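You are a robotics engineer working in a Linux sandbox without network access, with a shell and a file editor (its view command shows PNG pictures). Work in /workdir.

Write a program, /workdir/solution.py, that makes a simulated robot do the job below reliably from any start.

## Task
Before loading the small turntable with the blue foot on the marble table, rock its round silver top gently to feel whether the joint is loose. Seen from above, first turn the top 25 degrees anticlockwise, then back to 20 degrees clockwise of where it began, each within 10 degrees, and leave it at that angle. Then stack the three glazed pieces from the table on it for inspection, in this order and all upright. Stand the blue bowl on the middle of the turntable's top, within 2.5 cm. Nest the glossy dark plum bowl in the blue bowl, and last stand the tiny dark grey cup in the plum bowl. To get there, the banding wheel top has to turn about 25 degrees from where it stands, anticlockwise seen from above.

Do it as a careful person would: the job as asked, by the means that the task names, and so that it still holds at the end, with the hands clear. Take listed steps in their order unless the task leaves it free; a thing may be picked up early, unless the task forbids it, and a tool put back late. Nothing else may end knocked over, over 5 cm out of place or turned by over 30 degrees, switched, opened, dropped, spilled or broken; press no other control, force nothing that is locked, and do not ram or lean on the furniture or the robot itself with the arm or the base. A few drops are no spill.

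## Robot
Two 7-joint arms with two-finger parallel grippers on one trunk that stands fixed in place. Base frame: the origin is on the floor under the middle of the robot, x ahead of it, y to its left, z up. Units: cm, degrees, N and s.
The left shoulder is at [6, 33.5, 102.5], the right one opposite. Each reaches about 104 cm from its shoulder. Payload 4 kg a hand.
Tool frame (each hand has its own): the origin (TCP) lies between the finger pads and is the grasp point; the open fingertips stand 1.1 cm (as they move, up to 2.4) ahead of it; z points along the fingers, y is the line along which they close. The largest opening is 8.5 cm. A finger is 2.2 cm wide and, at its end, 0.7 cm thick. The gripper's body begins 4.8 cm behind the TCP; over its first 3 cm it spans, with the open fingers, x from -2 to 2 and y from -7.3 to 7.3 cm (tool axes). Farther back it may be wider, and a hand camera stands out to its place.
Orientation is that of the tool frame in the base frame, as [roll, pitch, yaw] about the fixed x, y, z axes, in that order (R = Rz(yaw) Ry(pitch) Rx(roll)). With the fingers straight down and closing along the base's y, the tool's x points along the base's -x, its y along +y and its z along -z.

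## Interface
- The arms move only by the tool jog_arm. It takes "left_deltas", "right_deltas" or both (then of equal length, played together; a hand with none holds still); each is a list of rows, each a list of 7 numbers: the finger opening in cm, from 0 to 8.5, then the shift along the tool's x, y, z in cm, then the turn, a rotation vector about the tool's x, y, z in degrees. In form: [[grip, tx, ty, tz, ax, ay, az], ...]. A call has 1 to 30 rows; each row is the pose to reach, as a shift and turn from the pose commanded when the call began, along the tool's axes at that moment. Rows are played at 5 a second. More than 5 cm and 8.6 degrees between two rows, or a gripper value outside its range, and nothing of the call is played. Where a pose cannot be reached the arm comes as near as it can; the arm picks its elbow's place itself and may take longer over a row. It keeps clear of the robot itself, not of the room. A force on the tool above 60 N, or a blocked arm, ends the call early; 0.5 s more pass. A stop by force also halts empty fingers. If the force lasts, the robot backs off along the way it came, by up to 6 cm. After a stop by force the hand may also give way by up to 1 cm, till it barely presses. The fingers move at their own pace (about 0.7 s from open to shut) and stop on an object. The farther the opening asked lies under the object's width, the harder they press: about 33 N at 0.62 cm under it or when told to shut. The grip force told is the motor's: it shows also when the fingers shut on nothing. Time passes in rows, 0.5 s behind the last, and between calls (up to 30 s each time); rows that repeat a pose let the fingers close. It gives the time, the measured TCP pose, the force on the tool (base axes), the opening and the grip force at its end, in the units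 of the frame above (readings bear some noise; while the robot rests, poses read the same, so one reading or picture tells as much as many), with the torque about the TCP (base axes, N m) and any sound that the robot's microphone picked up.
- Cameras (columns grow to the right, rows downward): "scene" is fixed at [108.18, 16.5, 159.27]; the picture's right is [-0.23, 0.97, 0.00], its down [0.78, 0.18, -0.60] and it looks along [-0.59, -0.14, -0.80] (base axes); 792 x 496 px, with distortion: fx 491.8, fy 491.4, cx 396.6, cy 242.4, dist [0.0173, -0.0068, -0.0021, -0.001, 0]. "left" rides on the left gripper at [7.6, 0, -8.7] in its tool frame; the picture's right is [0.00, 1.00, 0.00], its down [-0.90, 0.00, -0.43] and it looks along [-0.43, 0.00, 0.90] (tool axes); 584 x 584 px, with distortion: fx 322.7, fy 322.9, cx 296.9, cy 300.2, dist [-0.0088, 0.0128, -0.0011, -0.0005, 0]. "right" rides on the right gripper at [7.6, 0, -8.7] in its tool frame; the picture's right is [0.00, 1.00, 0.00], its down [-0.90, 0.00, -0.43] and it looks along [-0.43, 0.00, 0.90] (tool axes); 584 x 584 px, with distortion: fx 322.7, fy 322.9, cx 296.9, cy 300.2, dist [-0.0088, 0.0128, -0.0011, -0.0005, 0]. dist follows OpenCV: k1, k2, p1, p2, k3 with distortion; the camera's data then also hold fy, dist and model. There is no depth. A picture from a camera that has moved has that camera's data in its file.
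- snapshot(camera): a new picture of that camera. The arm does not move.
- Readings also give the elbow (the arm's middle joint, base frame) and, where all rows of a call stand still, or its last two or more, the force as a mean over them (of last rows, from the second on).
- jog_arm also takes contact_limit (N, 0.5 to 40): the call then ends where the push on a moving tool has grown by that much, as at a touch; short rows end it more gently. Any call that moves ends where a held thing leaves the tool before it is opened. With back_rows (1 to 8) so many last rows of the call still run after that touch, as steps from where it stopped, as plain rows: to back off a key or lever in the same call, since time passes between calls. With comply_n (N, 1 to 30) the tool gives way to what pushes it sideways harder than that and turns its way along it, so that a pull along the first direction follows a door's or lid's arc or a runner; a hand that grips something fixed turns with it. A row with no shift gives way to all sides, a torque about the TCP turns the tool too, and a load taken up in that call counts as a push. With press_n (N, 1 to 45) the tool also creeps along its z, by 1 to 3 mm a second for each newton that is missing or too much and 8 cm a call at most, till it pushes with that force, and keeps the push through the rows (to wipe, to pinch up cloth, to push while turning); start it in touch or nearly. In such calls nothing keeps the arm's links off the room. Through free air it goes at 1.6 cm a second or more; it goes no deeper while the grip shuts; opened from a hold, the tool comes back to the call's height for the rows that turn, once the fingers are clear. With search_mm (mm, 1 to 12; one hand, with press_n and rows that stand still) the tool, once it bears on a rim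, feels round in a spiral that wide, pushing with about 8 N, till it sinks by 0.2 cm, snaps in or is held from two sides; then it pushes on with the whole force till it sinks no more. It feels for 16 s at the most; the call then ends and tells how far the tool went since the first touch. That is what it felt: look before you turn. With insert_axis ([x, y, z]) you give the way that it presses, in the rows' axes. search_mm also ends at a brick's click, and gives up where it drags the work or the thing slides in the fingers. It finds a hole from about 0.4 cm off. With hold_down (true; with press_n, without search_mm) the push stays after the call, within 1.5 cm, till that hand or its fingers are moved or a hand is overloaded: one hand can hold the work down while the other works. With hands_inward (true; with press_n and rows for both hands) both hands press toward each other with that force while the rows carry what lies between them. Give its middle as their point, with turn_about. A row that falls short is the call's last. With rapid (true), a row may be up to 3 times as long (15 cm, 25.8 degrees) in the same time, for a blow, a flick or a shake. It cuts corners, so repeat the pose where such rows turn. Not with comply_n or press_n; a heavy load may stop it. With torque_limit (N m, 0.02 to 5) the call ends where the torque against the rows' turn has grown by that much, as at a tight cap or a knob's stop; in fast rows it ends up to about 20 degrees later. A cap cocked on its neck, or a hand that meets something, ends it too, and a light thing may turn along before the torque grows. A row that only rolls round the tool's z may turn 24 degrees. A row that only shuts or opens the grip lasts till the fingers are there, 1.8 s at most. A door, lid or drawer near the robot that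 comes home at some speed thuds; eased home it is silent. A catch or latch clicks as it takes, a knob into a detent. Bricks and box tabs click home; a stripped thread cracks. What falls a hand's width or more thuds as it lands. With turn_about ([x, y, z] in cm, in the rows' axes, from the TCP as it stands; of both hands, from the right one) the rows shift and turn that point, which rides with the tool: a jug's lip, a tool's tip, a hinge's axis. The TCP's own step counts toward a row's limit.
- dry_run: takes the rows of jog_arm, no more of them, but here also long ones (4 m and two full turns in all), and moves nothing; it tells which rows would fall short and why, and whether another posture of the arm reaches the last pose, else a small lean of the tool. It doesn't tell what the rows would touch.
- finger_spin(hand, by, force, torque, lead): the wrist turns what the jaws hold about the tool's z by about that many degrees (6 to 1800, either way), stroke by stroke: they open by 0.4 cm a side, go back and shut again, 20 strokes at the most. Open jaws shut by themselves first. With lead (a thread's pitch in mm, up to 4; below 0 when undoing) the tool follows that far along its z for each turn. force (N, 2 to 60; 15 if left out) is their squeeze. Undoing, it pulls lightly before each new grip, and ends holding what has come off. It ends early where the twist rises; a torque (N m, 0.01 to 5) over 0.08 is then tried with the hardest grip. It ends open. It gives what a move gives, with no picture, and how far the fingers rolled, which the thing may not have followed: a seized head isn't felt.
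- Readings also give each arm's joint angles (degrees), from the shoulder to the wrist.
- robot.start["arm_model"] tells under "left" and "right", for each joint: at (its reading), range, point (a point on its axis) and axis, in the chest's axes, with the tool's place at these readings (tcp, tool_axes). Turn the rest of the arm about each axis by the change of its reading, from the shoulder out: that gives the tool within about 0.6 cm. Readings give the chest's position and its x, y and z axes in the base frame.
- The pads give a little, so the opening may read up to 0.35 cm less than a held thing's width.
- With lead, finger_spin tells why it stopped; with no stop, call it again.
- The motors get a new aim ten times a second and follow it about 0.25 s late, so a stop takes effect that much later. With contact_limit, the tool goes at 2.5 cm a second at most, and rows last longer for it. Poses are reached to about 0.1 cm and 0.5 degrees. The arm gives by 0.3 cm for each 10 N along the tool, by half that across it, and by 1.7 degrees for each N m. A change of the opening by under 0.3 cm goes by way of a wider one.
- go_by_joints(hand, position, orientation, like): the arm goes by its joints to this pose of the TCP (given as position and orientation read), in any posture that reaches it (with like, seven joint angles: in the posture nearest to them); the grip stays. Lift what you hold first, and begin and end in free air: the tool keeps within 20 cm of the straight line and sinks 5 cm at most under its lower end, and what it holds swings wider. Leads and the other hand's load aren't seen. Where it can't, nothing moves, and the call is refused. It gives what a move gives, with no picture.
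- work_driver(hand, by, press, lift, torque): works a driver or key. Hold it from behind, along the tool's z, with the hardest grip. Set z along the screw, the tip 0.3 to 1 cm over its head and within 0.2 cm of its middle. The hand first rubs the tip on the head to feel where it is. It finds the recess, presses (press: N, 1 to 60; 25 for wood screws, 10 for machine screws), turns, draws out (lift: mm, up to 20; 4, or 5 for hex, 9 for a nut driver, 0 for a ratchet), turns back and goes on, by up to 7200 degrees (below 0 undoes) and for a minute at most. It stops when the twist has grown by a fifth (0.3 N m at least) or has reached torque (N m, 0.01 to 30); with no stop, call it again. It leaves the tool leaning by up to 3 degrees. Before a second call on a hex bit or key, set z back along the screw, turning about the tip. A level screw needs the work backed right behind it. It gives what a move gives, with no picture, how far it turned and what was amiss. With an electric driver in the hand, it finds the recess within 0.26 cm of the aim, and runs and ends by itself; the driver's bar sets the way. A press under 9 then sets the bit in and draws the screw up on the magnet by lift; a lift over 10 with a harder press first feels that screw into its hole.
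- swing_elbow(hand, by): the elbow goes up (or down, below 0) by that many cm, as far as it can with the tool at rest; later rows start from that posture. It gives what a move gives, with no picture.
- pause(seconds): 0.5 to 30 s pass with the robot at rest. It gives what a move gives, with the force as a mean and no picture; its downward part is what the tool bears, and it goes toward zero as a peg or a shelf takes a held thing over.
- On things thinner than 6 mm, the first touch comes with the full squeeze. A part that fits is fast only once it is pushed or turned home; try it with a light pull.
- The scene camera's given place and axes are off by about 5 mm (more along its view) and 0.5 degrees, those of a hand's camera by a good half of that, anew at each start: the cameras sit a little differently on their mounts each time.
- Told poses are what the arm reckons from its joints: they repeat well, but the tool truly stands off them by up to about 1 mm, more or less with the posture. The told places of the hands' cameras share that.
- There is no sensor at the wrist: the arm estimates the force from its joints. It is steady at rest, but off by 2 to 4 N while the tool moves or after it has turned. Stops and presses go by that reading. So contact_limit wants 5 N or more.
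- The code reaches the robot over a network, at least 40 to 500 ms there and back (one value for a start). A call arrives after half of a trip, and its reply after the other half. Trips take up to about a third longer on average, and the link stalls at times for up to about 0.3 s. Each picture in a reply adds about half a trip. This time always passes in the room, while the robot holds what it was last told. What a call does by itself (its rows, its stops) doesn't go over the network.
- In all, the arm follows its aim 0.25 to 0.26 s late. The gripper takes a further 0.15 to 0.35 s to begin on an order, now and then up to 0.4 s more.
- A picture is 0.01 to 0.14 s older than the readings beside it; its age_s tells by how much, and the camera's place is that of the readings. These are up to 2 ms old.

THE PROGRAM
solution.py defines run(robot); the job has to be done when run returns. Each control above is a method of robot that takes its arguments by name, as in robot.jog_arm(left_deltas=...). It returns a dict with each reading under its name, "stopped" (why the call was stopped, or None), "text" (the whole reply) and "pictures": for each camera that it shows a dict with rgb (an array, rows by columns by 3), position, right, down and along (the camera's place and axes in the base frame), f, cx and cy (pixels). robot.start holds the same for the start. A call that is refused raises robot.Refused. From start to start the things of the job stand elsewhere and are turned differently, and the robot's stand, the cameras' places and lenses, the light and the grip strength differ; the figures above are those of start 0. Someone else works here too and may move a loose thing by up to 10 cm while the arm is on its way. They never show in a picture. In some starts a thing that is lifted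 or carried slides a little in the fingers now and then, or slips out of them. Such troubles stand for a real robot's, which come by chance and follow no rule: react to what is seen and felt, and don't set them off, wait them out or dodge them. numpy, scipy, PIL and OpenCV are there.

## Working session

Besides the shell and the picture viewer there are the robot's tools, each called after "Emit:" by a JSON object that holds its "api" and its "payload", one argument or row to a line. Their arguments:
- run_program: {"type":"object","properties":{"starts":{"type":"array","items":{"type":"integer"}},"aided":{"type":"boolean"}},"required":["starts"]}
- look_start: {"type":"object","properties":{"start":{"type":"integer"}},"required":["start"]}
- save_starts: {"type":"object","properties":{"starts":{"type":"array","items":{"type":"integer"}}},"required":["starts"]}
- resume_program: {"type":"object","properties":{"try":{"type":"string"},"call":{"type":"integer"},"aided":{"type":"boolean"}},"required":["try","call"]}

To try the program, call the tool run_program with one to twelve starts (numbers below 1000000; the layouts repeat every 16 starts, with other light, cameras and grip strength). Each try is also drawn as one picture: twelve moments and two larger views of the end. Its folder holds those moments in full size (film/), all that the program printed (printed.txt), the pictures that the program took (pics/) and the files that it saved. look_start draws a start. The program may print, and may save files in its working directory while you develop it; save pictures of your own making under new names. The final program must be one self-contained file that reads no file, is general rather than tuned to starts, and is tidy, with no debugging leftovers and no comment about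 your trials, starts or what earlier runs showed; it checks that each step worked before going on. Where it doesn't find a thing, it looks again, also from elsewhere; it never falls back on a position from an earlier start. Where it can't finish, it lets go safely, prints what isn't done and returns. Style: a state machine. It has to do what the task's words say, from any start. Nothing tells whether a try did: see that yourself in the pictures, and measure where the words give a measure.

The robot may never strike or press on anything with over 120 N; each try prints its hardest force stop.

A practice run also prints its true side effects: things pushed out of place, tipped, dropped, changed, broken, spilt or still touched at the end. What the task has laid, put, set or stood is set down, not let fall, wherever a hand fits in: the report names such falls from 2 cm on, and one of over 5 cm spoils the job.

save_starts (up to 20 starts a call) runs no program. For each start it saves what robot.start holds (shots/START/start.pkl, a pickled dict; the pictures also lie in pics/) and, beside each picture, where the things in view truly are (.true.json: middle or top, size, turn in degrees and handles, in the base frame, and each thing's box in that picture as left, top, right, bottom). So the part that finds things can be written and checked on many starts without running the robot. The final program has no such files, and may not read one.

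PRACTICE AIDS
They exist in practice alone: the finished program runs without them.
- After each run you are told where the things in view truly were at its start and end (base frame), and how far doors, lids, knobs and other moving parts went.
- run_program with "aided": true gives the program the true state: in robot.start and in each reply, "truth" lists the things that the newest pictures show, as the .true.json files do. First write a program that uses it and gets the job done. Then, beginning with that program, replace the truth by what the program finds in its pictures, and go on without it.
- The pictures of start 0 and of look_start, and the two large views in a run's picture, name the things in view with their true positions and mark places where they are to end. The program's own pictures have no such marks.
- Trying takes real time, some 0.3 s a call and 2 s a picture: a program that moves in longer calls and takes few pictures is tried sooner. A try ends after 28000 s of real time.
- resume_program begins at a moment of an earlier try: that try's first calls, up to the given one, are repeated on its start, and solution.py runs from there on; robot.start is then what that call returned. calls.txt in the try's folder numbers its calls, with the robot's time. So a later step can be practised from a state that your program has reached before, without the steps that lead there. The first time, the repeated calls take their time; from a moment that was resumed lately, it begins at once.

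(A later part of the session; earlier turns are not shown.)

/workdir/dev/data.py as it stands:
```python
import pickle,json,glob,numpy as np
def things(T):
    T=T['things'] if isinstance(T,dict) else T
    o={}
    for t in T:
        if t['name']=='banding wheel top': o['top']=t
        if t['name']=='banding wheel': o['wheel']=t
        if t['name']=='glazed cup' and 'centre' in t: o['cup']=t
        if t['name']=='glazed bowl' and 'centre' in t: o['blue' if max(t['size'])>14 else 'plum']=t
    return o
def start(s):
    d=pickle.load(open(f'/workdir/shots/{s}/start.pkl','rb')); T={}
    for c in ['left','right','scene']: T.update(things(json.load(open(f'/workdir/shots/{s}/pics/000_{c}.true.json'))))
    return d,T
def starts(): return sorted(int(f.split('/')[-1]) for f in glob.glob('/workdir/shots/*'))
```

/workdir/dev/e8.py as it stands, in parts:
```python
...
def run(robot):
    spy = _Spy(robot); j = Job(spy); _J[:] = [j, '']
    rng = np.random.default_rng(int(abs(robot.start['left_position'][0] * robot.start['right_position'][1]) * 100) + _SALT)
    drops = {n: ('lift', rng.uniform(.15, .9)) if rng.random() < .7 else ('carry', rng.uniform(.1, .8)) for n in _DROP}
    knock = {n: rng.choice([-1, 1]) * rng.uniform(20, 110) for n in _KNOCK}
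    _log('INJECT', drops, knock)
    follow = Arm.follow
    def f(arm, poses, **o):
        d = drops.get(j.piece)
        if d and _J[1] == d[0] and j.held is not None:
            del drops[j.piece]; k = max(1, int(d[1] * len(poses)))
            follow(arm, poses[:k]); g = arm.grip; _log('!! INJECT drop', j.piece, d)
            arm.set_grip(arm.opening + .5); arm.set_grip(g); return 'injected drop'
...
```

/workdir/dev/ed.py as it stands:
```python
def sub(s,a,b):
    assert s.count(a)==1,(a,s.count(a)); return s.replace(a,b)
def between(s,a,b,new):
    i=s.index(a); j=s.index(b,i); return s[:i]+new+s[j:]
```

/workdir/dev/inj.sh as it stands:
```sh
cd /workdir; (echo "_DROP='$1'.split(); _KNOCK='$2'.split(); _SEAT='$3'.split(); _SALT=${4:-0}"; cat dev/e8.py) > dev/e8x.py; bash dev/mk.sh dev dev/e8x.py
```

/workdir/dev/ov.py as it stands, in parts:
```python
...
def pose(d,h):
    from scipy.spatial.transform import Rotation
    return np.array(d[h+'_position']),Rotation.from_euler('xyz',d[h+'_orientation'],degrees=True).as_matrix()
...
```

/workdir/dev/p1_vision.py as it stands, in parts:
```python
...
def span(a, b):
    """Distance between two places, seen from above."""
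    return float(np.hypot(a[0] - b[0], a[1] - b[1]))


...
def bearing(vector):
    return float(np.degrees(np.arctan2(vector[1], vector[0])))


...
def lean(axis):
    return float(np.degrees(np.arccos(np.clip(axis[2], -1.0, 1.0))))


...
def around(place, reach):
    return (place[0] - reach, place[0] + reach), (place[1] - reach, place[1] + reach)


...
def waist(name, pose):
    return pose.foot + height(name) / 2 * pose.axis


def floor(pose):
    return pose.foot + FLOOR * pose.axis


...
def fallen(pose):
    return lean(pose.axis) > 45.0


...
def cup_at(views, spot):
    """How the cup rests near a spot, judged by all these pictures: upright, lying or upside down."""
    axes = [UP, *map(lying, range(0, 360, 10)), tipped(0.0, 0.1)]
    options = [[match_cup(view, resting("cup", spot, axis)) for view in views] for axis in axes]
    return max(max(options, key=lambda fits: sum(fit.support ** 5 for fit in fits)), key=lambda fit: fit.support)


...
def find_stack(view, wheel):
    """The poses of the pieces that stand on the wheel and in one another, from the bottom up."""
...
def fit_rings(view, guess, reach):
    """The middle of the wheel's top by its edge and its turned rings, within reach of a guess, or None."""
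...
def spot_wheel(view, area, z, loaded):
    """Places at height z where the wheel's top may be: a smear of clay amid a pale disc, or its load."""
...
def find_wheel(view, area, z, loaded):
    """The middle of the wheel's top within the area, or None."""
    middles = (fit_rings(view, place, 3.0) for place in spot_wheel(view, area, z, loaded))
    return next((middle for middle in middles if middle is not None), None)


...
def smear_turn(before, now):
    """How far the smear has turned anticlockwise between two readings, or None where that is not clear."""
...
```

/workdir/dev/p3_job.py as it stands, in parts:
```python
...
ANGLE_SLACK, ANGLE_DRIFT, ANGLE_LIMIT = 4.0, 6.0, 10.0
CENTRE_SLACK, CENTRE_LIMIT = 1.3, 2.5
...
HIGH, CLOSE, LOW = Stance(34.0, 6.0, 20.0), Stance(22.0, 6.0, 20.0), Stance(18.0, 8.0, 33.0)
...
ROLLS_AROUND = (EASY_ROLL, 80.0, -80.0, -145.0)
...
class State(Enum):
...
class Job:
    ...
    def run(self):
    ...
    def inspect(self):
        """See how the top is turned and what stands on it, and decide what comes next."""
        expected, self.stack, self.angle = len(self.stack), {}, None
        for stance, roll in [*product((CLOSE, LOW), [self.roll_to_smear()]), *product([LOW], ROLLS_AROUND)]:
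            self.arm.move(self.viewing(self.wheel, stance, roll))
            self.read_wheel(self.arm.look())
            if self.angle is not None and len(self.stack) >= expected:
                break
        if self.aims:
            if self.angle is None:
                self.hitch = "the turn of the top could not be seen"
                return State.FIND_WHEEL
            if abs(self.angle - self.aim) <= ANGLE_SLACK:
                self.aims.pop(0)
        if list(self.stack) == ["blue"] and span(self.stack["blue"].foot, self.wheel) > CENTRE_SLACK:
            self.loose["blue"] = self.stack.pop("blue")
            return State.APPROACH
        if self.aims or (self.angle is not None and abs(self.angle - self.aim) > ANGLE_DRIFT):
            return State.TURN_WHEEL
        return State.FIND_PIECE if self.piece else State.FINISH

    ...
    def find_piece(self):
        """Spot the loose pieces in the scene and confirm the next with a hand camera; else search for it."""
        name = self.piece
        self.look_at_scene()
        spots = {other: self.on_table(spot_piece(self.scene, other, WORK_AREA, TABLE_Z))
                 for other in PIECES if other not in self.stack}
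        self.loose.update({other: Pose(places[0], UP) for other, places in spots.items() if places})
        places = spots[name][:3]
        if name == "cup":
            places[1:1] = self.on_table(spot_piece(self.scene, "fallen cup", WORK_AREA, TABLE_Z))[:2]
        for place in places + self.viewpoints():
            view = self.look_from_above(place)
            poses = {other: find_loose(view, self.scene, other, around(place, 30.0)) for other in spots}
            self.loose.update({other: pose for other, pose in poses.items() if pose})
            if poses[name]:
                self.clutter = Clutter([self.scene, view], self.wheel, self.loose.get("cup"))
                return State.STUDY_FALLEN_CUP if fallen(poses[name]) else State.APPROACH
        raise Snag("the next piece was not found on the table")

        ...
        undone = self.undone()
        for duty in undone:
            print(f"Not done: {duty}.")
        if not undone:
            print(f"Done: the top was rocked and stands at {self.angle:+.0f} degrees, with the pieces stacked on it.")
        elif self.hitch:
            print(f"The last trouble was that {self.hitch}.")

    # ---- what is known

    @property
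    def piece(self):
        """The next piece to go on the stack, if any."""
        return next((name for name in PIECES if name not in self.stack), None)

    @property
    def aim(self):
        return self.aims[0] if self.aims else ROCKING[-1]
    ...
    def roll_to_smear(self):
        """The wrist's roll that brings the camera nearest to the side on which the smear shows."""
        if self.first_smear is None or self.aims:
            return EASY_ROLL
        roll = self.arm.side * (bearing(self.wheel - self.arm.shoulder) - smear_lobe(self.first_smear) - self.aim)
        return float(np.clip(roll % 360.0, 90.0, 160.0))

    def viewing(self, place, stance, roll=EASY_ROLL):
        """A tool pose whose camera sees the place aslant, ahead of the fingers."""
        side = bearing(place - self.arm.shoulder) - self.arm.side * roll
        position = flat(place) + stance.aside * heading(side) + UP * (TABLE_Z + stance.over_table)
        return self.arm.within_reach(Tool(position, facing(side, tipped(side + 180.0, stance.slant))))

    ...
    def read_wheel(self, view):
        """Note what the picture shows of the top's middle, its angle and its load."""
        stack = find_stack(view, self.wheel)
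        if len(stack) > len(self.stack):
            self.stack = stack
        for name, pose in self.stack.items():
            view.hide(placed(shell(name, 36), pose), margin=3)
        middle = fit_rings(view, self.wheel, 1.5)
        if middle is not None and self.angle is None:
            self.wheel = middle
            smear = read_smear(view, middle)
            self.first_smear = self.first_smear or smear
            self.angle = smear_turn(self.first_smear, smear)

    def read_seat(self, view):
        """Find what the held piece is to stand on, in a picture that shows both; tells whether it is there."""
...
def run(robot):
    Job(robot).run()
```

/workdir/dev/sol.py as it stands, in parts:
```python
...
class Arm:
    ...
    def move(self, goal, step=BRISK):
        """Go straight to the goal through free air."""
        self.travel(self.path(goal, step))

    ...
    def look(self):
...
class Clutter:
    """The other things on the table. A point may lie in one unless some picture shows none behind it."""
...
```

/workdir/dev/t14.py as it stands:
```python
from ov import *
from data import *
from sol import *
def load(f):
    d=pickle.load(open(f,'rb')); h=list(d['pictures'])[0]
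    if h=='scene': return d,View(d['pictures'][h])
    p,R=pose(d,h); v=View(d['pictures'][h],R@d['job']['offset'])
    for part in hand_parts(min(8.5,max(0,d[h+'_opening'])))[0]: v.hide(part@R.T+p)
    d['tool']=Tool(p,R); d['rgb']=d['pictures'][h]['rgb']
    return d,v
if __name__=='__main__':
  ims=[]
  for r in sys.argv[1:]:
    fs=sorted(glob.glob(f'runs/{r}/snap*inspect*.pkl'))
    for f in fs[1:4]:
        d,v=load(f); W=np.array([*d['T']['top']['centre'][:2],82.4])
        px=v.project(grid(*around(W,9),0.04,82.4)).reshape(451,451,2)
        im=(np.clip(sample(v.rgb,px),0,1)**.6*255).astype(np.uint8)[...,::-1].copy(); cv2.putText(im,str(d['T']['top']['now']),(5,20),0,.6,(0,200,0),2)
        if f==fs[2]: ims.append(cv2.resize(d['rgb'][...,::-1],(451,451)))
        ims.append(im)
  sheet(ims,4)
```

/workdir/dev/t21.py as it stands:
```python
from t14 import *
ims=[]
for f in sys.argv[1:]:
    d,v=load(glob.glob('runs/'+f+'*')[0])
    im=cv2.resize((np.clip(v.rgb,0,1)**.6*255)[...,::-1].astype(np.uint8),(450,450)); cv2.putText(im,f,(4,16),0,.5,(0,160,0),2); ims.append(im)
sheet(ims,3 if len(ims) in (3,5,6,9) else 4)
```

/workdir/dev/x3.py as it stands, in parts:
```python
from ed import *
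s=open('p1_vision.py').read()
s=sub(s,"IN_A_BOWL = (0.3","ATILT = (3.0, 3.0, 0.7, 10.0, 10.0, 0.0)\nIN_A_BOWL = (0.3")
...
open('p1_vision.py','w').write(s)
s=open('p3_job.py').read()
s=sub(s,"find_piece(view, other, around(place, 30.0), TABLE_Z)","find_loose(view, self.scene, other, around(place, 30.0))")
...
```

Emit:
{"api": "resume_program", "payload": {
  "try": "019_start14",
  "call": 85,
  "aided": true
}}

```text
start 14: the program ran to its end; ended at 294 s after 63 calls; force stops 0; side effects: none; picture: runs/020_start14/film.png
truly, at the start (base frame, cm): banding wheel top middle [60.0, 1.0, 81.7], turned to 90.0 degrees (shut 0.0, open 360.0); glazed bowl middle [60.2, -24.2, 79.1], turned -170.0 degrees; banding wheel plate top [60.0, 1.0, 82.4], turned 180.0 degrees; glazed bowl middle [90.9, -6.8, 78.8], turned 84.0 degrees; glazed bowl top [60.2, -24.2, 76.6], turned -170.0 degrees; glazed cup middle [64.7, 12.9, 78.3], turned 103.0 degrees; plum bowl top [90.9, -6.8, 76.6], turned 84.0 degrees; calliper wing nut middle [50.5, -42.0, 77.4], turned to 0.0 degrees (shut 0.0, open 180.0); calliper leg middle [57.9, -39.7, 76.6], turned to 0.0 degrees (shut 0.0, open 60.0); banding wheel middle [60.0, 1.0, 78.1], turned 90.0 degrees; wooden callipers middle [59.3, -43.8, 76.9], turned 180.0 degrees
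truly, at the end (base frame, cm): banding wheel top middle [60.0, 1.0, 81.7], turned to 65.8 degrees (shut 0.0, open 360.0); glazed bowl middle [59.8, 0.9, 85.6], turned -118.0 degrees; banding wheel plate top [60.0, 1.0, 82.4], turned 156.0 degrees; glazed bowl middle [59.7, 0.8, 85.9], turned -151.0 degrees; glazed bowl top [59.8, 0.9, 83.0], turned -118.0 degrees; glazed cup middle [59.8, 0.7, 86.0], turned 93.0 degrees; plum bowl top [59.7, 0.8, 83.6], turned -151.0 degrees; calliper wing nut middle [50.5, -42.0, 77.4], turned to 0.0 degrees (shut 0.0, open 180.0); calliper leg middle [57.9, -39.7, 76.6], turned to 0.0 degrees (shut 0.0, open 60.0); wooden callipers middle [59.3, -43.8, 76.9], turned 180.0 degrees; rubber stamp middle [56.0, -60.0, 79.5], turned -90.0 degrees
truly, parts that move: banding wheel top turns from 0 (shut) to 360 (open) degrees: 90 at the start, 65.3 to 115 on the way, 65.8 at the end; calliper wing nut turns from 0 (shut) to 180 (open) degrees: 0 at the start, 0 to 0 on the way, 0 at the end; calliper leg turns from 0 (shut) to 60 (open) degrees: 0 at the start, 0 to 0 on the way, 0 at the end
Done: the top was rocked and stands at -20 degrees, with the pieces stacked on it.
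```

Emit:
{"api": "resume_program", "payload": {
  "try": "019_start7",
  "call": 102,
  "aided": true
}}

```text
start 7: the program crashed; ended at 216 s after 6 calls; force stops 0; side effects: plum bowl was dropped, not set down; glazed bowl was let fall 16 cm into its place; picture: runs/021_start7/film.png
truly, at the start (base frame, cm): banding wheel top middle [55.0, 1.0, 81.7], turned to 90.0 degrees (shut 0.0, open 360.0); glazed bowl middle [48.2, -28.0, 79.1], turned -83.0 degrees; banding wheel plate top [55.0, 1.0, 82.4], turned 180.0 degrees; glazed bowl middle [67.9, -16.1, 78.8], turned -5.0 degrees; glazed bowl top [48.2, -28.0, 76.6], turned -83.0 degrees; glazed cup middle [54.2, 31.8, 78.3], turned -112.0 degrees; plum bowl top [67.9, -16.1, 76.6], turned -5.0 degrees; calliper wing nut middle [45.5, -42.0, 77.4], turned to 0.0 degrees (shut 0.0, open 180.0); calliper leg middle [52.9, -39.7, 76.6], turned to 0.0 degrees (shut 0.0, open 60.0); wooden callipers middle [54.3, -43.8, 76.9], turned 180.0 degrees; banding wheel middle [55.0, 1.0, 78.1], turned 90.0 degrees; wine glass middle [72.0, -51.0, 85.7], turned 180.0 degrees; stirring stick middle [77.9, 22.0, 85.3], turned -177.0 degrees; glaze brush middle [77.1, 23.0, 85.4], turned -174.0 degrees; rubber stamp middle [51.0, -60.0, 79.5], turned -90.0 degrees
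truly, at the end (base frame, cm): banding wheel top middle [55.0, 1.0, 81.7], turned to 71.5 degrees (shut 0.0, open 360.0); glazed bowl middle [55.1, 1.4, 85.6], turned -9.0 degrees; banding wheel plate top [55.0, 1.0, 82.4], turned 161.0 degrees; glazed bowl middle [62.4, -10.6, 79.7], turned 2.0 degrees; glazed bowl top [55.1, 1.4, 83.0], turned -9.0 degrees; glazed cup middle [54.2, 31.8, 78.3], turned -112.0 degrees; plum bowl top [61.9, -9.8, 77.6], turned 2.0 degrees; banding wheel middle [55.0, 1.0, 78.1], turned 90.0 degrees; stirring stick middle [77.9, 22.0, 85.3], turned -177.0 degrees; glaze brush middle [77.1, 23.0, 85.4], turned -174.0 degrees; brush beaker middle [80.0, 23.0, 80.8], turned 180.0 degrees
truly, parts that move: banding wheel top turns from 0 (shut) to 360 (open) degrees: 90 at the start, 70.1 to 114.4 on the way, 71.5 at the end; calliper wing nut turns from 0 (shut) to 180 (open) degrees: 0 at the start, 0 to 0 on the way, 0 at the end; calliper leg turns from 0 (shut) to 60 (open) degrees: 0 at the start, 0 to 0 on the way, 0 at the end
Traceback (most recent call last):
  File "solution.py", line 1407, in run
    try: j.run()
         ~~~~~^^
  File "solution.py", line 921, in run
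    state = getattr(self, state.name.lower())()
  File "solution.py", line 1376, in f
    try: r = g(self, *a)
             ~^^^^^^^^^^
  File "solution.py", line 1017, in approach
    self.grasp = choose_grasp(self.arms, name, pose, self.obstacles(), self.clutter)
                 ~~~~~~~~~~~~^^^^^^^^^^^^^^^^^^^^^^^^^^^^^^^^^^^^^^^^^^^^^^^^^^^^^^^
  File "solution.py", line 1390, in choose_grasp
    t = _time.process_time(); g = _cg(arms, name, pose, cyl, clutter)
                                  ~~~^^^^^^^^^^^^^^^^^^^^^^^^^^^^^^^^
  File "solution.py", line 830, in choose_grasp
    cost += 3 * ramp(room, 2.5, 0.6) + 6 * np.log1p(120 * clutter.risk(swept))
                                                          ^^^^^^^^^^^^
AttributeError: 'NoneType' object has no attribute 'risk'
```

```bash
cd /workdir; head -14 runs/021_start7/log.txt | cut -c1-220; sed -n '/^APPROACH plum/,/^INSPECT/p' runs/020_start14/log.txt | grep -v snap | cut -c1-200; cat > dev/t35.py <<'EOF'
from t14 import *
for f in sorted(glob.glob('runs/021_start7/snap*'))[1:]:
    d,v=load(f); W=np.array([55,1,82.4])
    sp=spot_wheel(v,around(W,30),82.4,True); print(f,sp,[fit_rings(v,p,3.) for p in sp], fit_rings(v,W,1.5))
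EOF
python dev/t35.py; python dev/t21.py 021_start7/snap004 021_start7/snap006 021_start7/snap002
```

```text
FIND_WHEEL plum
  1 jog_ r t=208.0 P=[39.95,-35.99,110.09] o=8.53 F=[-1.2,0.0,-2.0] J6,7=[93.5,103.2] top=71.5 blue=([55.1,1.4,85.6],-9.0,0) plum=([62.4,-10.6,79.7],2.0,24) cup=([54.2,31.8,78.3],-112.0,0) 
  2 snap s t=208.0 
  3 jog_ r t=211.9 P=[57.27,-13.17,109.91] o=8.53 F=[-1.5,3.3,-1.3] J6,7=[90.0,105.2] wheel=([55.0,1.0,78.1],90.0,0) 
  4 snap r t=211.9 
INSPECT plum
  5 jog_ r t=215.2 P=[50.48,3.88,98.0] o=8.53 F=[0.8,3.2,-2.7] J6,7=[79.0,95.7] 
  6 snap r t=215.2 
    > read_wheel [56.54  4.1  82.4 ] angle None true -18.5 blue@[54.92  1.34 85.55] lean 0.0 err [-0.18 -0.06 -0.05] true 0
APPROACH blue
!! SNAG approach AttributeError("'NoneType' object has no attribute 'risk'")
Traceback (most recent call last):
  File "solution.py", line 1407, in run
    try: j.run()
APPROACH plum
    > grasp right 4.0 cam 87 tip 19 inward 32 roll 72 stretch 69.9 fit True room 0.8 risk 0.0185 0.1s plum@[70.57 -7.22 79.86] lean 29.1 err [-0.33 -0.22  0.06] true 29
  15 jog_ r t=198.1 P=[64.22,-10.75,100.25] o=4.03 F=[1.1,-0.4,-0.5] J6,7=[103.1,45.7] 
  16 jog_ r t=199.6 P=[64.54,-10.34,98.91] o=4.03 F=[0.4,-0.3,-0.7] J6,7=[102.6,60.5] 
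  17 jog_ r t=201.6 P=[67.32,-9.6,90.79] o=4.03 F=[0.9,0.5,-0.3] J6,7=[96.6,63.3] 
    > follow_piece True plum@[70.71 -7.05 79.88] lean 29.4 err [-0.19 -0.05  0.08] true 29
PICK_UP plum
  19 jog_ r t=205.4 P=[66.52,-8.37,86.02] o=4.03 F=[0.3,-0.6,-1.1] J6,7=[87.3,60.3] 
    > follow_piece True plum@[70.66 -6.95 79.86] lean 29.9 err [-0.24  0.05  0.06] true 29
  21 jog_ r t=207.5 P=[66.66,-8.38,85.94] o=0.36 F=[1.8,-1.4,-0.5] J6,7=[87.4,60.1] top=68.9 blue=([59.8,1.0,85.6],-115.0,0) plum=([70.8,-7.1,79.8],161.0,29) 
  22 jog_ r t=209.3 P=[66.51,-8.26,87.96] o=0.36 F=[-0.7,-0.5,-3.4] J6,7=[90.2,60.2] top=65.4 blue=([59.8,1.0,85.6],-119.0,0) plum=([70.6,-6.9,81.8],162.0,29) 
LIFT plum
    > read_hold [0.14 4.47 8.17] plum@[70.48 -6.91 81.78] lean 29.3 err [-0.12 -0.01 -0.02] true 29
  24 jog_ r t=212.5 P=[62.48,-9.38,103.25] o=0.36 F=[0.0,-1.2,-2.5] J6,7=[104.8,57.3] plum=([66.6,-8.0,97.0],162.0,29) 
    > read_hold [0.18 4.45 8.18] plum@[66.44 -7.99 97.07] lean 29.5 err [-0.16  0.01  0.07] true 29
CARRY plum
  26 jog_ r t=216.4 P=[55.56,-3.84,100.14] o=0.36 F=[0.6,-0.8,-0.7] J6,7=[66.2,85.6] plum=([59.7,1.1,96.1],-150.0,0) 
SET_DOWN plum
    > read_hold [0.19 4.44 8.34] plum@[59.59  1.02 95.94] lean 0.2 err [-0.11 -0.08 -0.16] true 0
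    > read_seat True [59.62  0.84 83.  ]
  28 jog_ r t=219.2 P=[55.6,-3.98,92.88] o=0.36 F=[0.9,-0.8,-0.2] J6,7=[56.0,82.4] plum=([59.8,0.9,88.8],-150.0,0) 
    > read_hold [0.19 4.53 8.42] plum@[59.66  0.93 88.62] lean 0.8 err [-0.14  0.03 -0.18] true 0
  30 jog_ r t=221.4 P=[55.73,-3.88,91.64] o=0.36 F=[-0.3,-1.3,-1.0] J6,7=[55.3,81.6] plum=([59.9,0.9,87.5],-150.0,1) 
  31 jog_ r t=223.0 P=[55.73,-3.89,91.69] o=2.99 F=[0.0,-1.1,1.0] J6,7=[55.3,81.6] blue=([59.8,0.9,85.6],-119.0,0) plum=([59.7,0.8,85.9],-151.0,0) 
  32 jog_ r t=225.6 P=[55.15,-4.51,95.11] o=2.99 F=[0.6,-1.0,-1.2] J6,7=[59.1,83.5] 
  33 jog_ r t=226.6 P=[55.11,-4.49,98.99] o=2.99 F=[-1.1,-0.9,-0.7] J6,7=[64.6,85.5] 
INSPECT cup
runs/021_start7/snap004_right_findwheel-plum.pkl [array([55. ,  1. , 82.4]), array([ 59. , -13. ,  82.4])] [array([56.56,  4.1 , 82.4 ]), None] [55.06  0.7  82.4 ]
runs/021_start7/snap006_right_inspect-blue.pkl [array([55. ,  2. , 82.4])] [array([54.93 ,  0.895, 82.4  ])] [54.94  0.89 82.4 ]
```

View /workdir/v/m.png

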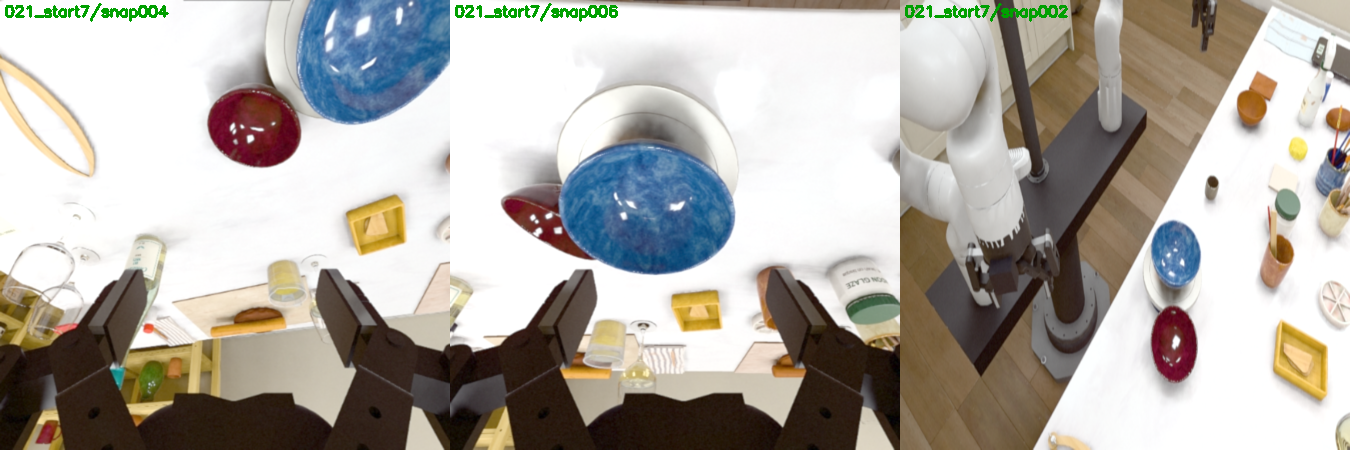

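```bash
cd /workdir/dev; cat > x4.py <<'EOF'
from ed import *
s=open('p1_vision.py').read()
s=sub(s,"fit_rings(view, place, 3.0) for","fit_rings(view, place, 1.8 if loaded else 3.0) for")
open('p1_vision.py','w').write(s)
s=open('p3_job.py').read()
s=between(s,"        expected, self.stack, self.angle = len","        if self.aims or (self.angle is not None",'''        expected, self.stack, self.angle, found = len(self.stack), {}, None, False
        for stance, roll in [*product((CLOSE, LOW), [self.roll_to_smear()]), *product([LOW], ROLLS_AROUND)]:
            self.arm.move(self.viewing(self.wheel, stance, roll))
            view = self.arm.look()
            found |= self.read_wheel(view)
            if self.angle is not None and len(self.stack) >= expected:
                break
        if not found or (self.aims and self.angle is None):
            self.hitch = "the turntable's top could not be made out"
            return State.FIND_WHEEL
        if self.aims and abs(self.angle - self.aim) <= ANGLE_SLACK:
            self.aims.pop(0)
        if list(self.stack) == ["blue"] and span(self.stack["blue"].foot, self.wheel) > CENTRE_SLACK:
            return self.go_for(self.stack.pop("blue"), view)
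''')
s=sub(s,"""                self.clutter = Clutter([self.scene, view], self.wheel, self.loose.get("cup"))
                return State.STUDY_FALLEN_CUP if fallen(poses[name]) else State.APPROACH
""","""                return self.go_for(poses[name], view)
""")
s=sub(s,'''    # ---- what is known
''','''    def go_for(self, pose, view):
        """Note how the next piece rests and what is around it; gives the state that deals with that."""
        self.loose[self.piece] = pose
        self.clutter = Clutter([self.scene, view], self.wheel, self.loose.get("cup"))
        return State.STUDY_FALLEN_CUP if fallen(pose) else State.APPROACH

    # ---- what is known
''')
s=sub(s,'''"""Note what the picture shows of the top's middle, its angle and its load."""''','''"""Note what the picture shows of the top's middle, angle and load; tells whether the middle was found."""''')
s=sub(s,"""            self.angle = smear_turn(self.first_smear, smear)
""","""            self.angle = smear_turn(self.first_smear, smear)
        return middle is not None
""")
open('p3_job.py','w').write(s)
s=open('e8.py').read()
s=sub(s,"    knock = {","    drops = {n.rstrip('!'): ('carry', rng.uniform(.72, 1.)) if '!' in n else d for n, d in drops.items()}\n    knock = {")
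s=sub(s,"    try: j.run()","    globals()['MOST_VISITS'] = _VISITS\n    try: j.run()")
open('e8.py','w').write(s)
s=open('inj.sh').read()
s=sub(s,'_SALT=${4:-0}','_SALT=${4:-0}; _VISITS=${5:-10}')
open('inj.sh','w').write(s)
EOF
python x4.py; cd ..; bash dev/inj.sh "blue! cup!" "" "" 2 5;  grep -h "read_wheel.*cup@" runs/01[1249]_*/log.txt | sed 's/.*cup@.*lean \([0-9.]*\) err.*true \([0-9]*\)/\1:\2/' | tr '\n' ' '
```

```text
7.3:0 2.1:6 2.9:0 2.4:0 8.7:0 8.7:0 6.4:0 5.5:0 5.6:0 2.7:0 2.7:6 4.4:0 3.4:0 2.9:0 2.9:0 0.0:0 2.9:0 0.0:0 8.0:6 2.9:0 2.9:0 0.0:0 2.9:0 2.9:0 2.9:0 2.9:0 2.9:0 0.0:0 0.0:0 2.9:0 2.9:0 2.9:0 2.9:0 4.0:2 2.9:0 8.0:7 2.9:0 2.9:0 2.9:0 2.9:0 2.9:0 
```

Emit:
{"api": "run_program", "payload": {
  "starts": [0,3,5,10,13],
  "aided": true
}}

```text
start 0: the program ran to its end; ended at 337 s after 167 calls; force stops 0; side effects: none; picture: runs/022_start0/film.png
truly, at the start (base frame, cm): banding wheel top middle [60.0, 1.0, 81.7], turned to 90.0 degrees (shut 0.0, open 360.0); glazed bowl middle [56.8, -25.0, 79.1], turned -97.0 degrees; banding wheel plate top [60.0, 1.0, 82.4], turned 180.0 degrees; glazed bowl middle [81.7, -9.6, 78.8], turned -121.0 degrees; glazed bowl top [56.8, -25.0, 76.6], turned -97.0 degrees; glazed cup middle [51.1, 31.0, 78.3], turned 139.0 degrees; plum bowl top [81.7, -9.6, 76.6], turned -121.0 degrees; calliper wing nut middle [50.5, -42.0, 77.4], turned to 0.0 degrees (shut 0.0, open 180.0); banding wheel middle [60.0, 1.0, 78.1], turned 90.0 degrees; calliper leg middle [57.9, -39.7, 76.6], turned to 0.0 degrees (shut 0.0, open 60.0); wooden callipers middle [59.3, -43.8, 76.9], turned 180.0 degrees
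truly, at the end (base frame, cm): banding wheel top middle [60.0, 1.0, 81.7], turned to 70.0 degrees (shut 0.0, open 360.0); glazed bowl middle [59.8, 0.7, 85.6], turned -41.0 degrees; banding wheel plate top [60.0, 1.0, 82.4], turned 160.0 degrees; glazed bowl middle [59.7, 0.7, 85.9], turned -80.0 degrees; glazed bowl top [59.8, 0.7, 83.0], turned -41.0 degrees; glazed cup middle [59.4, 0.7, 86.0], turned 29.0 degrees; plum bowl top [59.7, 0.7, 83.6], turned -80.0 degrees; calliper wing nut middle [50.5, -42.0, 77.4], turned to 0.0 degrees (shut 0.0, open 180.0); calliper leg middle [57.9, -39.7, 76.6], turned to 0.0 degrees (shut 0.0, open 60.0); wooden callipers middle [59.3, -43.8, 76.9], turned 180.0 degrees; rubber stamp middle [56.0, -60.0, 79.5], turned -90.0 degrees
truly, parts that move: banding wheel top turns from 0 (shut) to 360 (open) degrees: 90 at the start, 68.8 to 115.6 on the way, 70 at the end; calliper wing nut turns from 0 (shut) to 180 (open) degrees: 0 at the start, 0 to 0 on the way, 0 at the end; calliper leg turns from 0 (shut) to 60 (open) degrees: 0 at the start, 0 to 0 on the way, 0 at the end; ink pad lid turns from 0 (shut) to 150 (open) degrees: -0 at the start, -0 to -0 on the way, -0 at the end
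Done: the top was rocked and stands at -22 degrees, with the pieces stacked on it.

start 3: the program ran to its end; ended at 217 s after 111 calls; force stops 0; side effects: grey cup was dropped, not set down; glazed cup was let fall 10 cm into its place; picture: runs/022_start3/film.png
truly, at the start (base frame, cm): banding wheel top middle [55.0, 6.0, 81.7], turned to 90.0 degrees (shut 0.0, open 360.0); glazed bowl middle [65.0, -23.0, 79.1], turned 180.0 degrees; banding wheel plate top [55.0, 6.0, 82.4], turned 180.0 degrees; glazed bowl middle [74.0, -4.0, 78.8], turned -161.0 degrees; glazed bowl top [65.0, -23.0, 76.6], turned 180.0 degrees; glazed cup middle [69.6, 11.4, 78.3], turned 52.0 degrees; plum bowl top [74.0, -4.0, 76.6], turned -161.0 degrees; calliper leg middle [52.9, -34.7, 76.6], turned to 0.0 degrees (shut 0.0, open 60.0); banding wheel middle [55.0, 6.0, 78.1], turned 90.0 degrees; calliper wing nut middle [45.5, -37.0, 77.4], turned to 0.0 degrees (shut 0.0, open 180.0); wooden callipers middle [54.3, -38.8, 76.9], turned 180.0 degrees; wine glass middle [72.0, -46.0, 85.7], turned 180.0 degrees; lid middle [85.0, -36.0, 104.7], turned -100.0 degrees; white wine bottle middle [85.0, -36.0, 90.8], turned -100.0 degrees; stirring stick middle [77.9, 27.0, 85.3], turned -177.0 degrees; glaze brush middle [77.1, 28.0, 85.4], turned -174.0 degrees
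truly, at the end (base frame, cm): banding wheel top middle [55.0, 6.0, 81.7], turned to 68.2 degrees (shut 0.0, open 360.0); glazed bowl middle [55.2, 6.1, 85.6], turned 162.0 degrees; glazed bowl middle [55.0, 5.9, 86.1], turned -142.0 degrees; glazed cup middle [53.9, 5.9, 86.3], turned 60.0 degrees; plum bowl top [54.9, 5.8, 83.9], turned -142.0 degrees; calliper wing nut middle [45.5, -37.0, 77.4], turned to 0.0 degrees (shut 0.0, open 180.0); calliper leg middle [52.9, -34.7, 76.6], turned to 0.0 degrees (shut 0.0, open 60.0); wooden callipers middle [54.3, -38.8, 76.9], turned 180.0 degrees; rubber stamp middle [51.0, -55.0, 79.5], turned -90.0 degrees; wine glass middle [72.0, -46.0, 85.7], turned 180.0 degrees
truly, parts that move: banding wheel top turns from 0 (shut) to 360 (open) degrees: 90 at the start, 68.2 to 114.8 on the way, 68.2 at the end; calliper leg turns from 0 (shut) to 60 (open) degrees: 0 at the start, 0 to 0 on the way, 0 at the end; calliper wing nut turns from 0 (shut) to 180 (open) degrees: 0 at the start, 0 to 0 on the way, 0 at the end
Done: the top was rocked and stands at -23 degrees, with the pieces stacked on it.

start 5: the program ran to its end; ended at 472 s after 196 calls; force stops 0; side effects: grey cup tipped; grey cup was dropped, not set down; glazed cup was let fall 10 cm into its place; picture: runs/022_start5/film.png
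truly, at the start (base frame, cm): banding wheel top middle [55.0, -4.0, 81.7], turned to 90.0 degrees (shut 0.0, open 360.0); glazed bowl middle [65.7, -31.6, 79.1], turned -170.0 degrees; banding wheel plate top [55.0, -4.0, 82.4], turned 180.0 degrees; glazed bowl middle [85.2, -21.9, 78.8], turned 56.0 degrees; glazed bowl top [65.7, -31.6, 76.6], turned -170.0 degrees; glazed cup middle [62.3, 29.5, 78.3], turned -58.0 degrees; plum bowl top [85.2, -21.9, 76.6], turned 56.0 degrees; calliper wing nut middle [45.5, -47.0, 77.4], turned to 0.0 degrees (shut 0.0, open 180.0); calliper leg middle [52.9, -44.7, 76.6], turned to 0.0 degrees (shut 0.0, open 60.0); wooden callipers middle [54.3, -48.8, 76.9], turned 180.0 degrees; banding wheel middle [55.0, -4.0, 78.1], turned 90.0 degrees; wine glass middle [72.0, -56.0, 85.7], turned 180.0 degrees; stirring stick middle [77.9, 17.0, 85.3], turned -177.0 degrees; lid middle [85.0, -46.0, 104.7], turned -100.0 degrees; glaze brush middle [77.1, 18.0, 85.4], turned -174.0 degrees
truly, at the end (base frame, cm): banding wheel top middle [55.0, -4.0, 81.7], turned to 70.6 degrees (shut 0.0, open 360.0); glazed bowl middle [54.8, -4.2, 85.6], turned -79.0 degrees; glazed bowl middle [54.7, -4.2, 85.9], turned 100.0 degrees; glazed bowl top [54.8, -4.2, 83.0], turned -79.0 degrees; glazed cup middle [55.6, -4.4, 85.9], turned -150.0 degrees; plum bowl top [54.7, -4.2, 83.6], turned 100.0 degrees; calliper wing nut middle [45.5, -47.0, 77.4], turned to 0.0 degrees (shut 0.0, open 180.0); calliper leg middle [52.9, -44.7, 76.6], turned to 0.0 degrees (shut 0.0, open 60.0); wooden callipers middle [54.3, -48.8, 76.9], turned 180.0 degrees; unfired clay bowl middle [55.0, 62.0, 78.7], turned 180.0 degrees; wine glass middle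 [72.0, -56.0, 85.7], turned 180.0 degrees; rubber stamp middle [51.0, -65.0, 79.5], turned -90.0 degrees
truly, parts that move: banding wheel top turns from 0 (shut) to 360 (open) degrees: 90 at the start, 62.7 to 115.1 on the way, 70.6 at the end; calliper wing nut turns from 0 (shut) to 180 (open) degrees: 0 at the start, 0 to 0 on the way, 0 at the end; calliper leg turns from 0 (shut) to 60 (open) degrees: 0 at the start, 0 to 0 on the way, 0 at the end
Not done: stand the cup in the plum bowl.
The last trouble was that the next piece was not found on the table.

start 10: the program ran to its end; ended at 297 s after 132 calls; force stops 0; side effects: grey cup was dropped, not set down; glazed cup was let fall 10 cm into its place; picture: runs/022_start10/film.png
truly, at the start (base frame, cm): banding wheel top middle [50.0, 1.0, 81.7], turned to 90.0 degrees (shut 0.0, open 360.0); glazed bowl middle [60.0, -28.0, 79.1], turned 180.0 degrees; banding wheel plate top [50.0, 1.0, 82.4], turned 180.0 degrees; glazed bowl middle [80.1, -11.2, 78.8], turned 36.0 degrees; glazed bowl top [60.0, -28.0, 76.6], turned 180.0 degrees; glazed cup middle [45.6, 48.4, 78.3], turned 116.0 degrees; plum bowl top [80.1, -11.2, 76.6], turned 36.0 degrees; stirring stick middle [72.9, 22.0, 85.3], turned -177.0 degrees; glaze brush middle [72.1, 23.0, 85.4], turned -174.0 degrees; banding wheel middle [50.0, 1.0, 78.1], turned 90.0 degrees; glaze jar lid middle [73.0, 37.0, 84.4], turned -90.0 degrees; brush beaker middle [75.0, 23.0, 80.8], turned 180.0 degrees; glaze jar middle [73.0, 37.0, 80.4], turned -90.0 degrees; calliper leg middle [47.9, -39.7, 76.6], turned to 0.0 degrees (shut 0.0, open 60.0); bisque tile middle [70.0, 52.0, 76.4], turned -176.0 degrees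; calliper wing nut middle [40.5, -42.0, 77.4], turned to 0.0 degrees (shut 0.0, open 180.0)
truly, at the end (base frame, cm): banding wheel top middle [50.0, 1.0, 81.7], turned to 75.4 degrees (shut 0.0, open 360.0); glazed bowl middle [49.9, 0.9, 85.6], turned -117.0 degrees; banding wheel plate top [50.0, 1.0, 82.4], turned 165.0 degrees; glazed bowl middle [49.9, 1.0, 85.9], turned 70.0 degrees; glazed bowl top [49.9, 0.9, 83.0], turned -117.0 degrees; glazed cup middle [49.9, 1.7, 86.0], turned 58.0 degrees; plum bowl top [49.9, 1.0, 83.6], turned 70.0 degrees; calliper wing nut middle [40.5, -42.0, 77.4], turned to 0.0 degrees (shut 0.0, open 180.0); calliper leg middle [47.9, -39.7, 76.6], turned to 0.0 degrees (shut 0.0, open 60.0); wooden callipers middle [49.3, -43.8, 76.9], turned 180.0 degrees; wine glass middle [67.0, -51.0, 85.7], turned 180.0 degrees; rubber stamp middle [46.0, -60.0, 79.5], turned -90.0 degrees; lid middle [80.0, -41.0, 104.7], turned -100.0 degrees; glaze jar lid middle [73.0, 37.0, 84.4], turned -90.0 degrees; stirring stick middle [72.9, 22.0, 85.3], turned -177.0 degrees; glaze brush middle [72.1, 23.0, 85.4], turned -174.0 degrees
truly, parts that move: banding wheel top turns from 0 (shut) to 360 (open) degrees: 90 at the start, 69.5 to 116.2 on the way, 75.4 at the end; calliper leg turns from 0 (shut) to 60 (open) degrees: 0 at the start, 0 to 0 on the way, 0 at the end; calliper wing nut turns from 0 (shut) to 180 (open) degrees: 0 at the start, 0 to 0 on the way, 0 at the end
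Done: the top was rocked and stands at -16 degrees, with the pieces stacked on it.

start 13: the program ran to its end; ended at 283 s after 131 calls; force stops 0; side effects: grey cup was dropped, not set down; glazed cup was let fall 10 cm into its place; picture: runs/022_start13/film.png
truly, at the start (base frame, cm): banding wheel top middle [55.0, -4.0, 81.7], turned to 90.0 degrees (shut 0.0, open 360.0); glazed bowl middle [59.8, -33.7, 79.1], turned 1.0 degrees; banding wheel plate top [55.0, -4.0, 82.4], turned 180.0 degrees; glazed bowl middle [81.5, -17.6, 78.8], turned -165.0 degrees; glazed bowl top [59.8, -33.7, 76.6], turned 1.0 degrees; glazed cup middle [45.6, 13.3, 78.3], turned -118.0 degrees; plum bowl top [81.5, -17.6, 76.6], turned -165.0 degrees; calliper leg middle [52.9, -44.7, 76.6], turned to 0.0 degrees (shut 0.0, open 60.0); calliper wing nut middle [45.5, -47.0, 77.4], turned to 0.0 degrees (shut 0.0, open 180.0); wooden callipers middle [54.3, -48.8, 76.9], turned -180.0 degrees; wine glass middle [72.0, -56.0, 85.7], turned -180.0 degrees; banding wheel middle [55.0, -4.0, 78.1], turned 90.0 degrees; rubber stamp middle [51.0, -65.0, 79.5], turned -90.0 degrees; white wine bottle middle [85.0, -46.0, 90.8], turned -100.0 degrees; stirring stick middle [77.9, 17.0, 85.3], turned -177.0 degrees; glaze brush middle [77.1, 18.0, 85.4], turned -174.0 degrees
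truly, at the end (base frame, cm): banding wheel top middle [55.0, -4.0, 81.7], turned to 70.3 degrees (shut 0.0, open 360.0); glazed bowl middle [54.8, -4.3, 85.6], turned 99.0 degrees; banding wheel plate top [55.0, -4.0, 82.4], turned 160.0 degrees; glazed bowl middle [54.5, -4.3, 85.9], turned -117.0 degrees; glazed bowl top [54.8, -4.3, 83.0], turned 99.0 degrees; glazed cup middle [54.5, -4.4, 86.0], turned -112.0 degrees; plum bowl top [54.5, -4.3, 83.6], turned -117.0 degrees; calliper wing nut middle [45.5, -47.0, 77.4], turned to 0.0 degrees (shut 0.0, open 180.0); calliper leg middle [52.9, -44.7, 76.6], turned to 0.0 degrees (shut 0.0, open 60.0); wooden callipers middle [54.3, -48.8, 76.9], turned -180.0 degrees; unfired clay bowl middle [55.0, 62.0, 78.7], turned -180.0 degrees; wine glass middle [72.0, -56.0, 85.7], turned -180.0 degrees; rubber stamp middle [51.0, -65.0, 79.5], turned -90.0 degrees
truly, parts that move: banding wheel top turns from 0 (shut) to 360 (open) degrees: 90 at the start, 65.2 to 114.9 on the way, 70.3 at the end; calliper leg turns from 0 (shut) to 60 (open) degrees: 0 at the start, 0 to 0 on the way, 0 at the end; calliper wing nut turns from 0 (shut) to 180 (open) degrees: 0 at the start, 0 to 0 on the way, 0 at the end
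Done: the top was rocked and stands at -22 degrees, with the pieces stacked on it.
```

```bash
cd /workdir; python dev/rep2.py 022 | cut -c1-420; cat > dev/t36.py <<'EOF'
from t14 import *
from multiprocessing import Pool
def one(f):
    d,v=load(f)
    if 'top' not in d['T']: return None
    W=np.array([*d['T']['top']['centre'][:2],82.4]); st=find_stack(v,W)
    if 'plum' not in st: return None
    fit=cup_at([v],floor(st['plum'])); T=d['T'].get('cup'); inside=T and T['centre'][2]>84
    return f[5:24],inside,T and T['tilt'],round(fit.support,2),round(lean(fit.pose.axis)),round(bearing(fit.pose.axis)),inside and (waist('cup',fit.pose)-T['centre']).round(1).tolist(),'cup' in st and (waist('cup',st['cup'])-T['centre']).round(1).tolist()
fs=sorted(glob.glob('runs/01[1249]_*/snap*inspect*')+glob.glob('runs/022_*/snap*inspect*'))
with Pool(8) as p: R=[r for r in p.map(one,fs) if r]
print('empty',sorted(r[3] for r in R if not r[1])[-8:])
print('upright',[(r[3],r[4]) for r in R if r[1] and r[0][:3]!='022'])
for r in R:
    if r[1] and r[0][:3]=='022': print(r)
EOF
python dev/t36.py; python dev/t21.py $(for s in 3 5 10; do ls runs/022_start$s/snap*inspect* | tail -1 | sed 's/runs\///; s/_[lr].*//'; done)
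```

```text
022_start0 70.0 [0, 0, 0] 0.1/0 1.5/2 0.0/0 0.0/0 ["blue:T drop blue ('carry', 0.9131413631421255)", "blue:carry Snag('the right arm did not get where it should: injecte", "cup:T drop cup ('carry', 0.7512230975620251)", "cup:carry Snag('the left arm did not get where it should: injected", 'cup 7.0 tip30 F room2.7 risk0.0000']
022_start3 68.2 [0, 4, 4] 0.0/1 1.4/2 ["blue:T drop blue ('carry', 0.8191961379097922)", "blue:carry Snag('the right arm did not get where it should: injecte", "cup:T drop cup ('carry', 0.7694353331275768)", "cup:carry Snag('the left arm did not get where it should: injected"]
022_start5 70.6 [0, 0, 81] 0.2/0 1.3/3 ["blue:T drop blue ('carry', 0.9468802577901693)", "blue:carry Snag('the right arm did not get where it should: injecte", 'TURN_WHEEL cup', "cup:T drop cup ('carry', 0.8106107153519162)", "cup:carry Snag('the left arm did not get where it should: injected", "cup:find_piece Snag('the next piece was not found on the table')", "cup:find_piece Snag('the next piece was not found on t
022_start10 75.4 [0, 0, 0] 0.1/0 1.5/2 ["blue:T drop blue ('carry', 0.8035872000358122)", "blue:carry Snag('the right arm did not get where it should: injecte", 'view2-plum', 'view3-plum', 'view4-plum', 'view5-plum', 'view6-plum', 'TURN_WHEEL plum', "cup:T drop cup ('carry', 0.9771616873110287)", "cup:carry Snag('the left arm did not get where it should: injected"]
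022_start13 70.3 [0, 0, 0] 0.3/0 1.6/1 ['blue 4.0 tip16 T room2.2 risk0.0056', "blue:T drop blue ('carry', 0.7508826680764032)", "blue:carry Snag('the right arm did not get where it should: injecte", "cup:T drop cup ('carry', 0.9603398762397111)", "cup:carry Snag('the left arm did not get where it should: injected", 'TURN_WHEEL None', 'view2-None']
empty [0.28, 0.29, 0.29, 0.29, 0.3, 0.33, 0.38, 0.4]
upright [(0.85, 0), (0.76, 0), (0.7, 0), (0.64, 0), (0.81, 0), (0.85, 0), (0.7, 0), (0.86, 0), (0.82, 0), (0.63, 0), (0.84, 0), (0.82, 0), (0.85, 0), (0.83, 0), (0.84, 0), (0.84, 0), (0.64, 0), (0.81, 0), (0.84, 0), (0.84, 0), (0.83, 0), (0.84, 0), (0.8, 0), (0.81, 0), (0.79, 0), (0.81, 0), (0.83, 0), (0.82, 0), (0.79, 0), (0.84, 0), (0.82, 0), (0.8, 0), (0.84, 0), (0.83, 0), (0.84, 0), (0.7, 0), (0.85, 0), (0.79, 0), (0.84, 0), (0.83, 0), (0.84, 0), (0.82, 0), (0.84, 0), (0.75, 0), (0.83, 0)]
('022_start0/snap166_', True, 0, 0.85, 0, 0, [-0.6, -0.3, 0.0], [-0.2, -0.0, 0.0])
('022_start10/snap131', True, 0, 0.82, 0, 0, [-0.3, -0.2, -0.0], [-0.3, -0.1, -0.0])
('022_start13/snap117', True, 0, 0.82, 0, 0, [-0.4, -0.4, -0.0], [-0.1, -0.3, -0.0])
('022_start13/snap125', True, 0, 0.82, 0, 0, [-0.5, -0.4, 0.0], [-0.1, -0.2, 0.0])
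('022_start13/snap127', True, 0, 0.66, 0, 0, [-0.2, -0.3, -0.0], [-0.1, -0.1, -0.0])
('022_start3/snap110_', True, 4, 0.83, 0, 0, [-0.3, -0.1, -0.2], [-0.0, 0.1, -0.2])
('022_start5/snap116_', True, 81, 0.81, 83, -100, [-0.1, -0.0, 0.1], False)
('022_start5/snap143_', True, 81, 0.8, 83, -110, [0.0, -0.0, 0.2], False)
('022_start5/snap170_', True, 81, 0.79, 83, -100, [-0.1, -0.1, 0.2], False)
```

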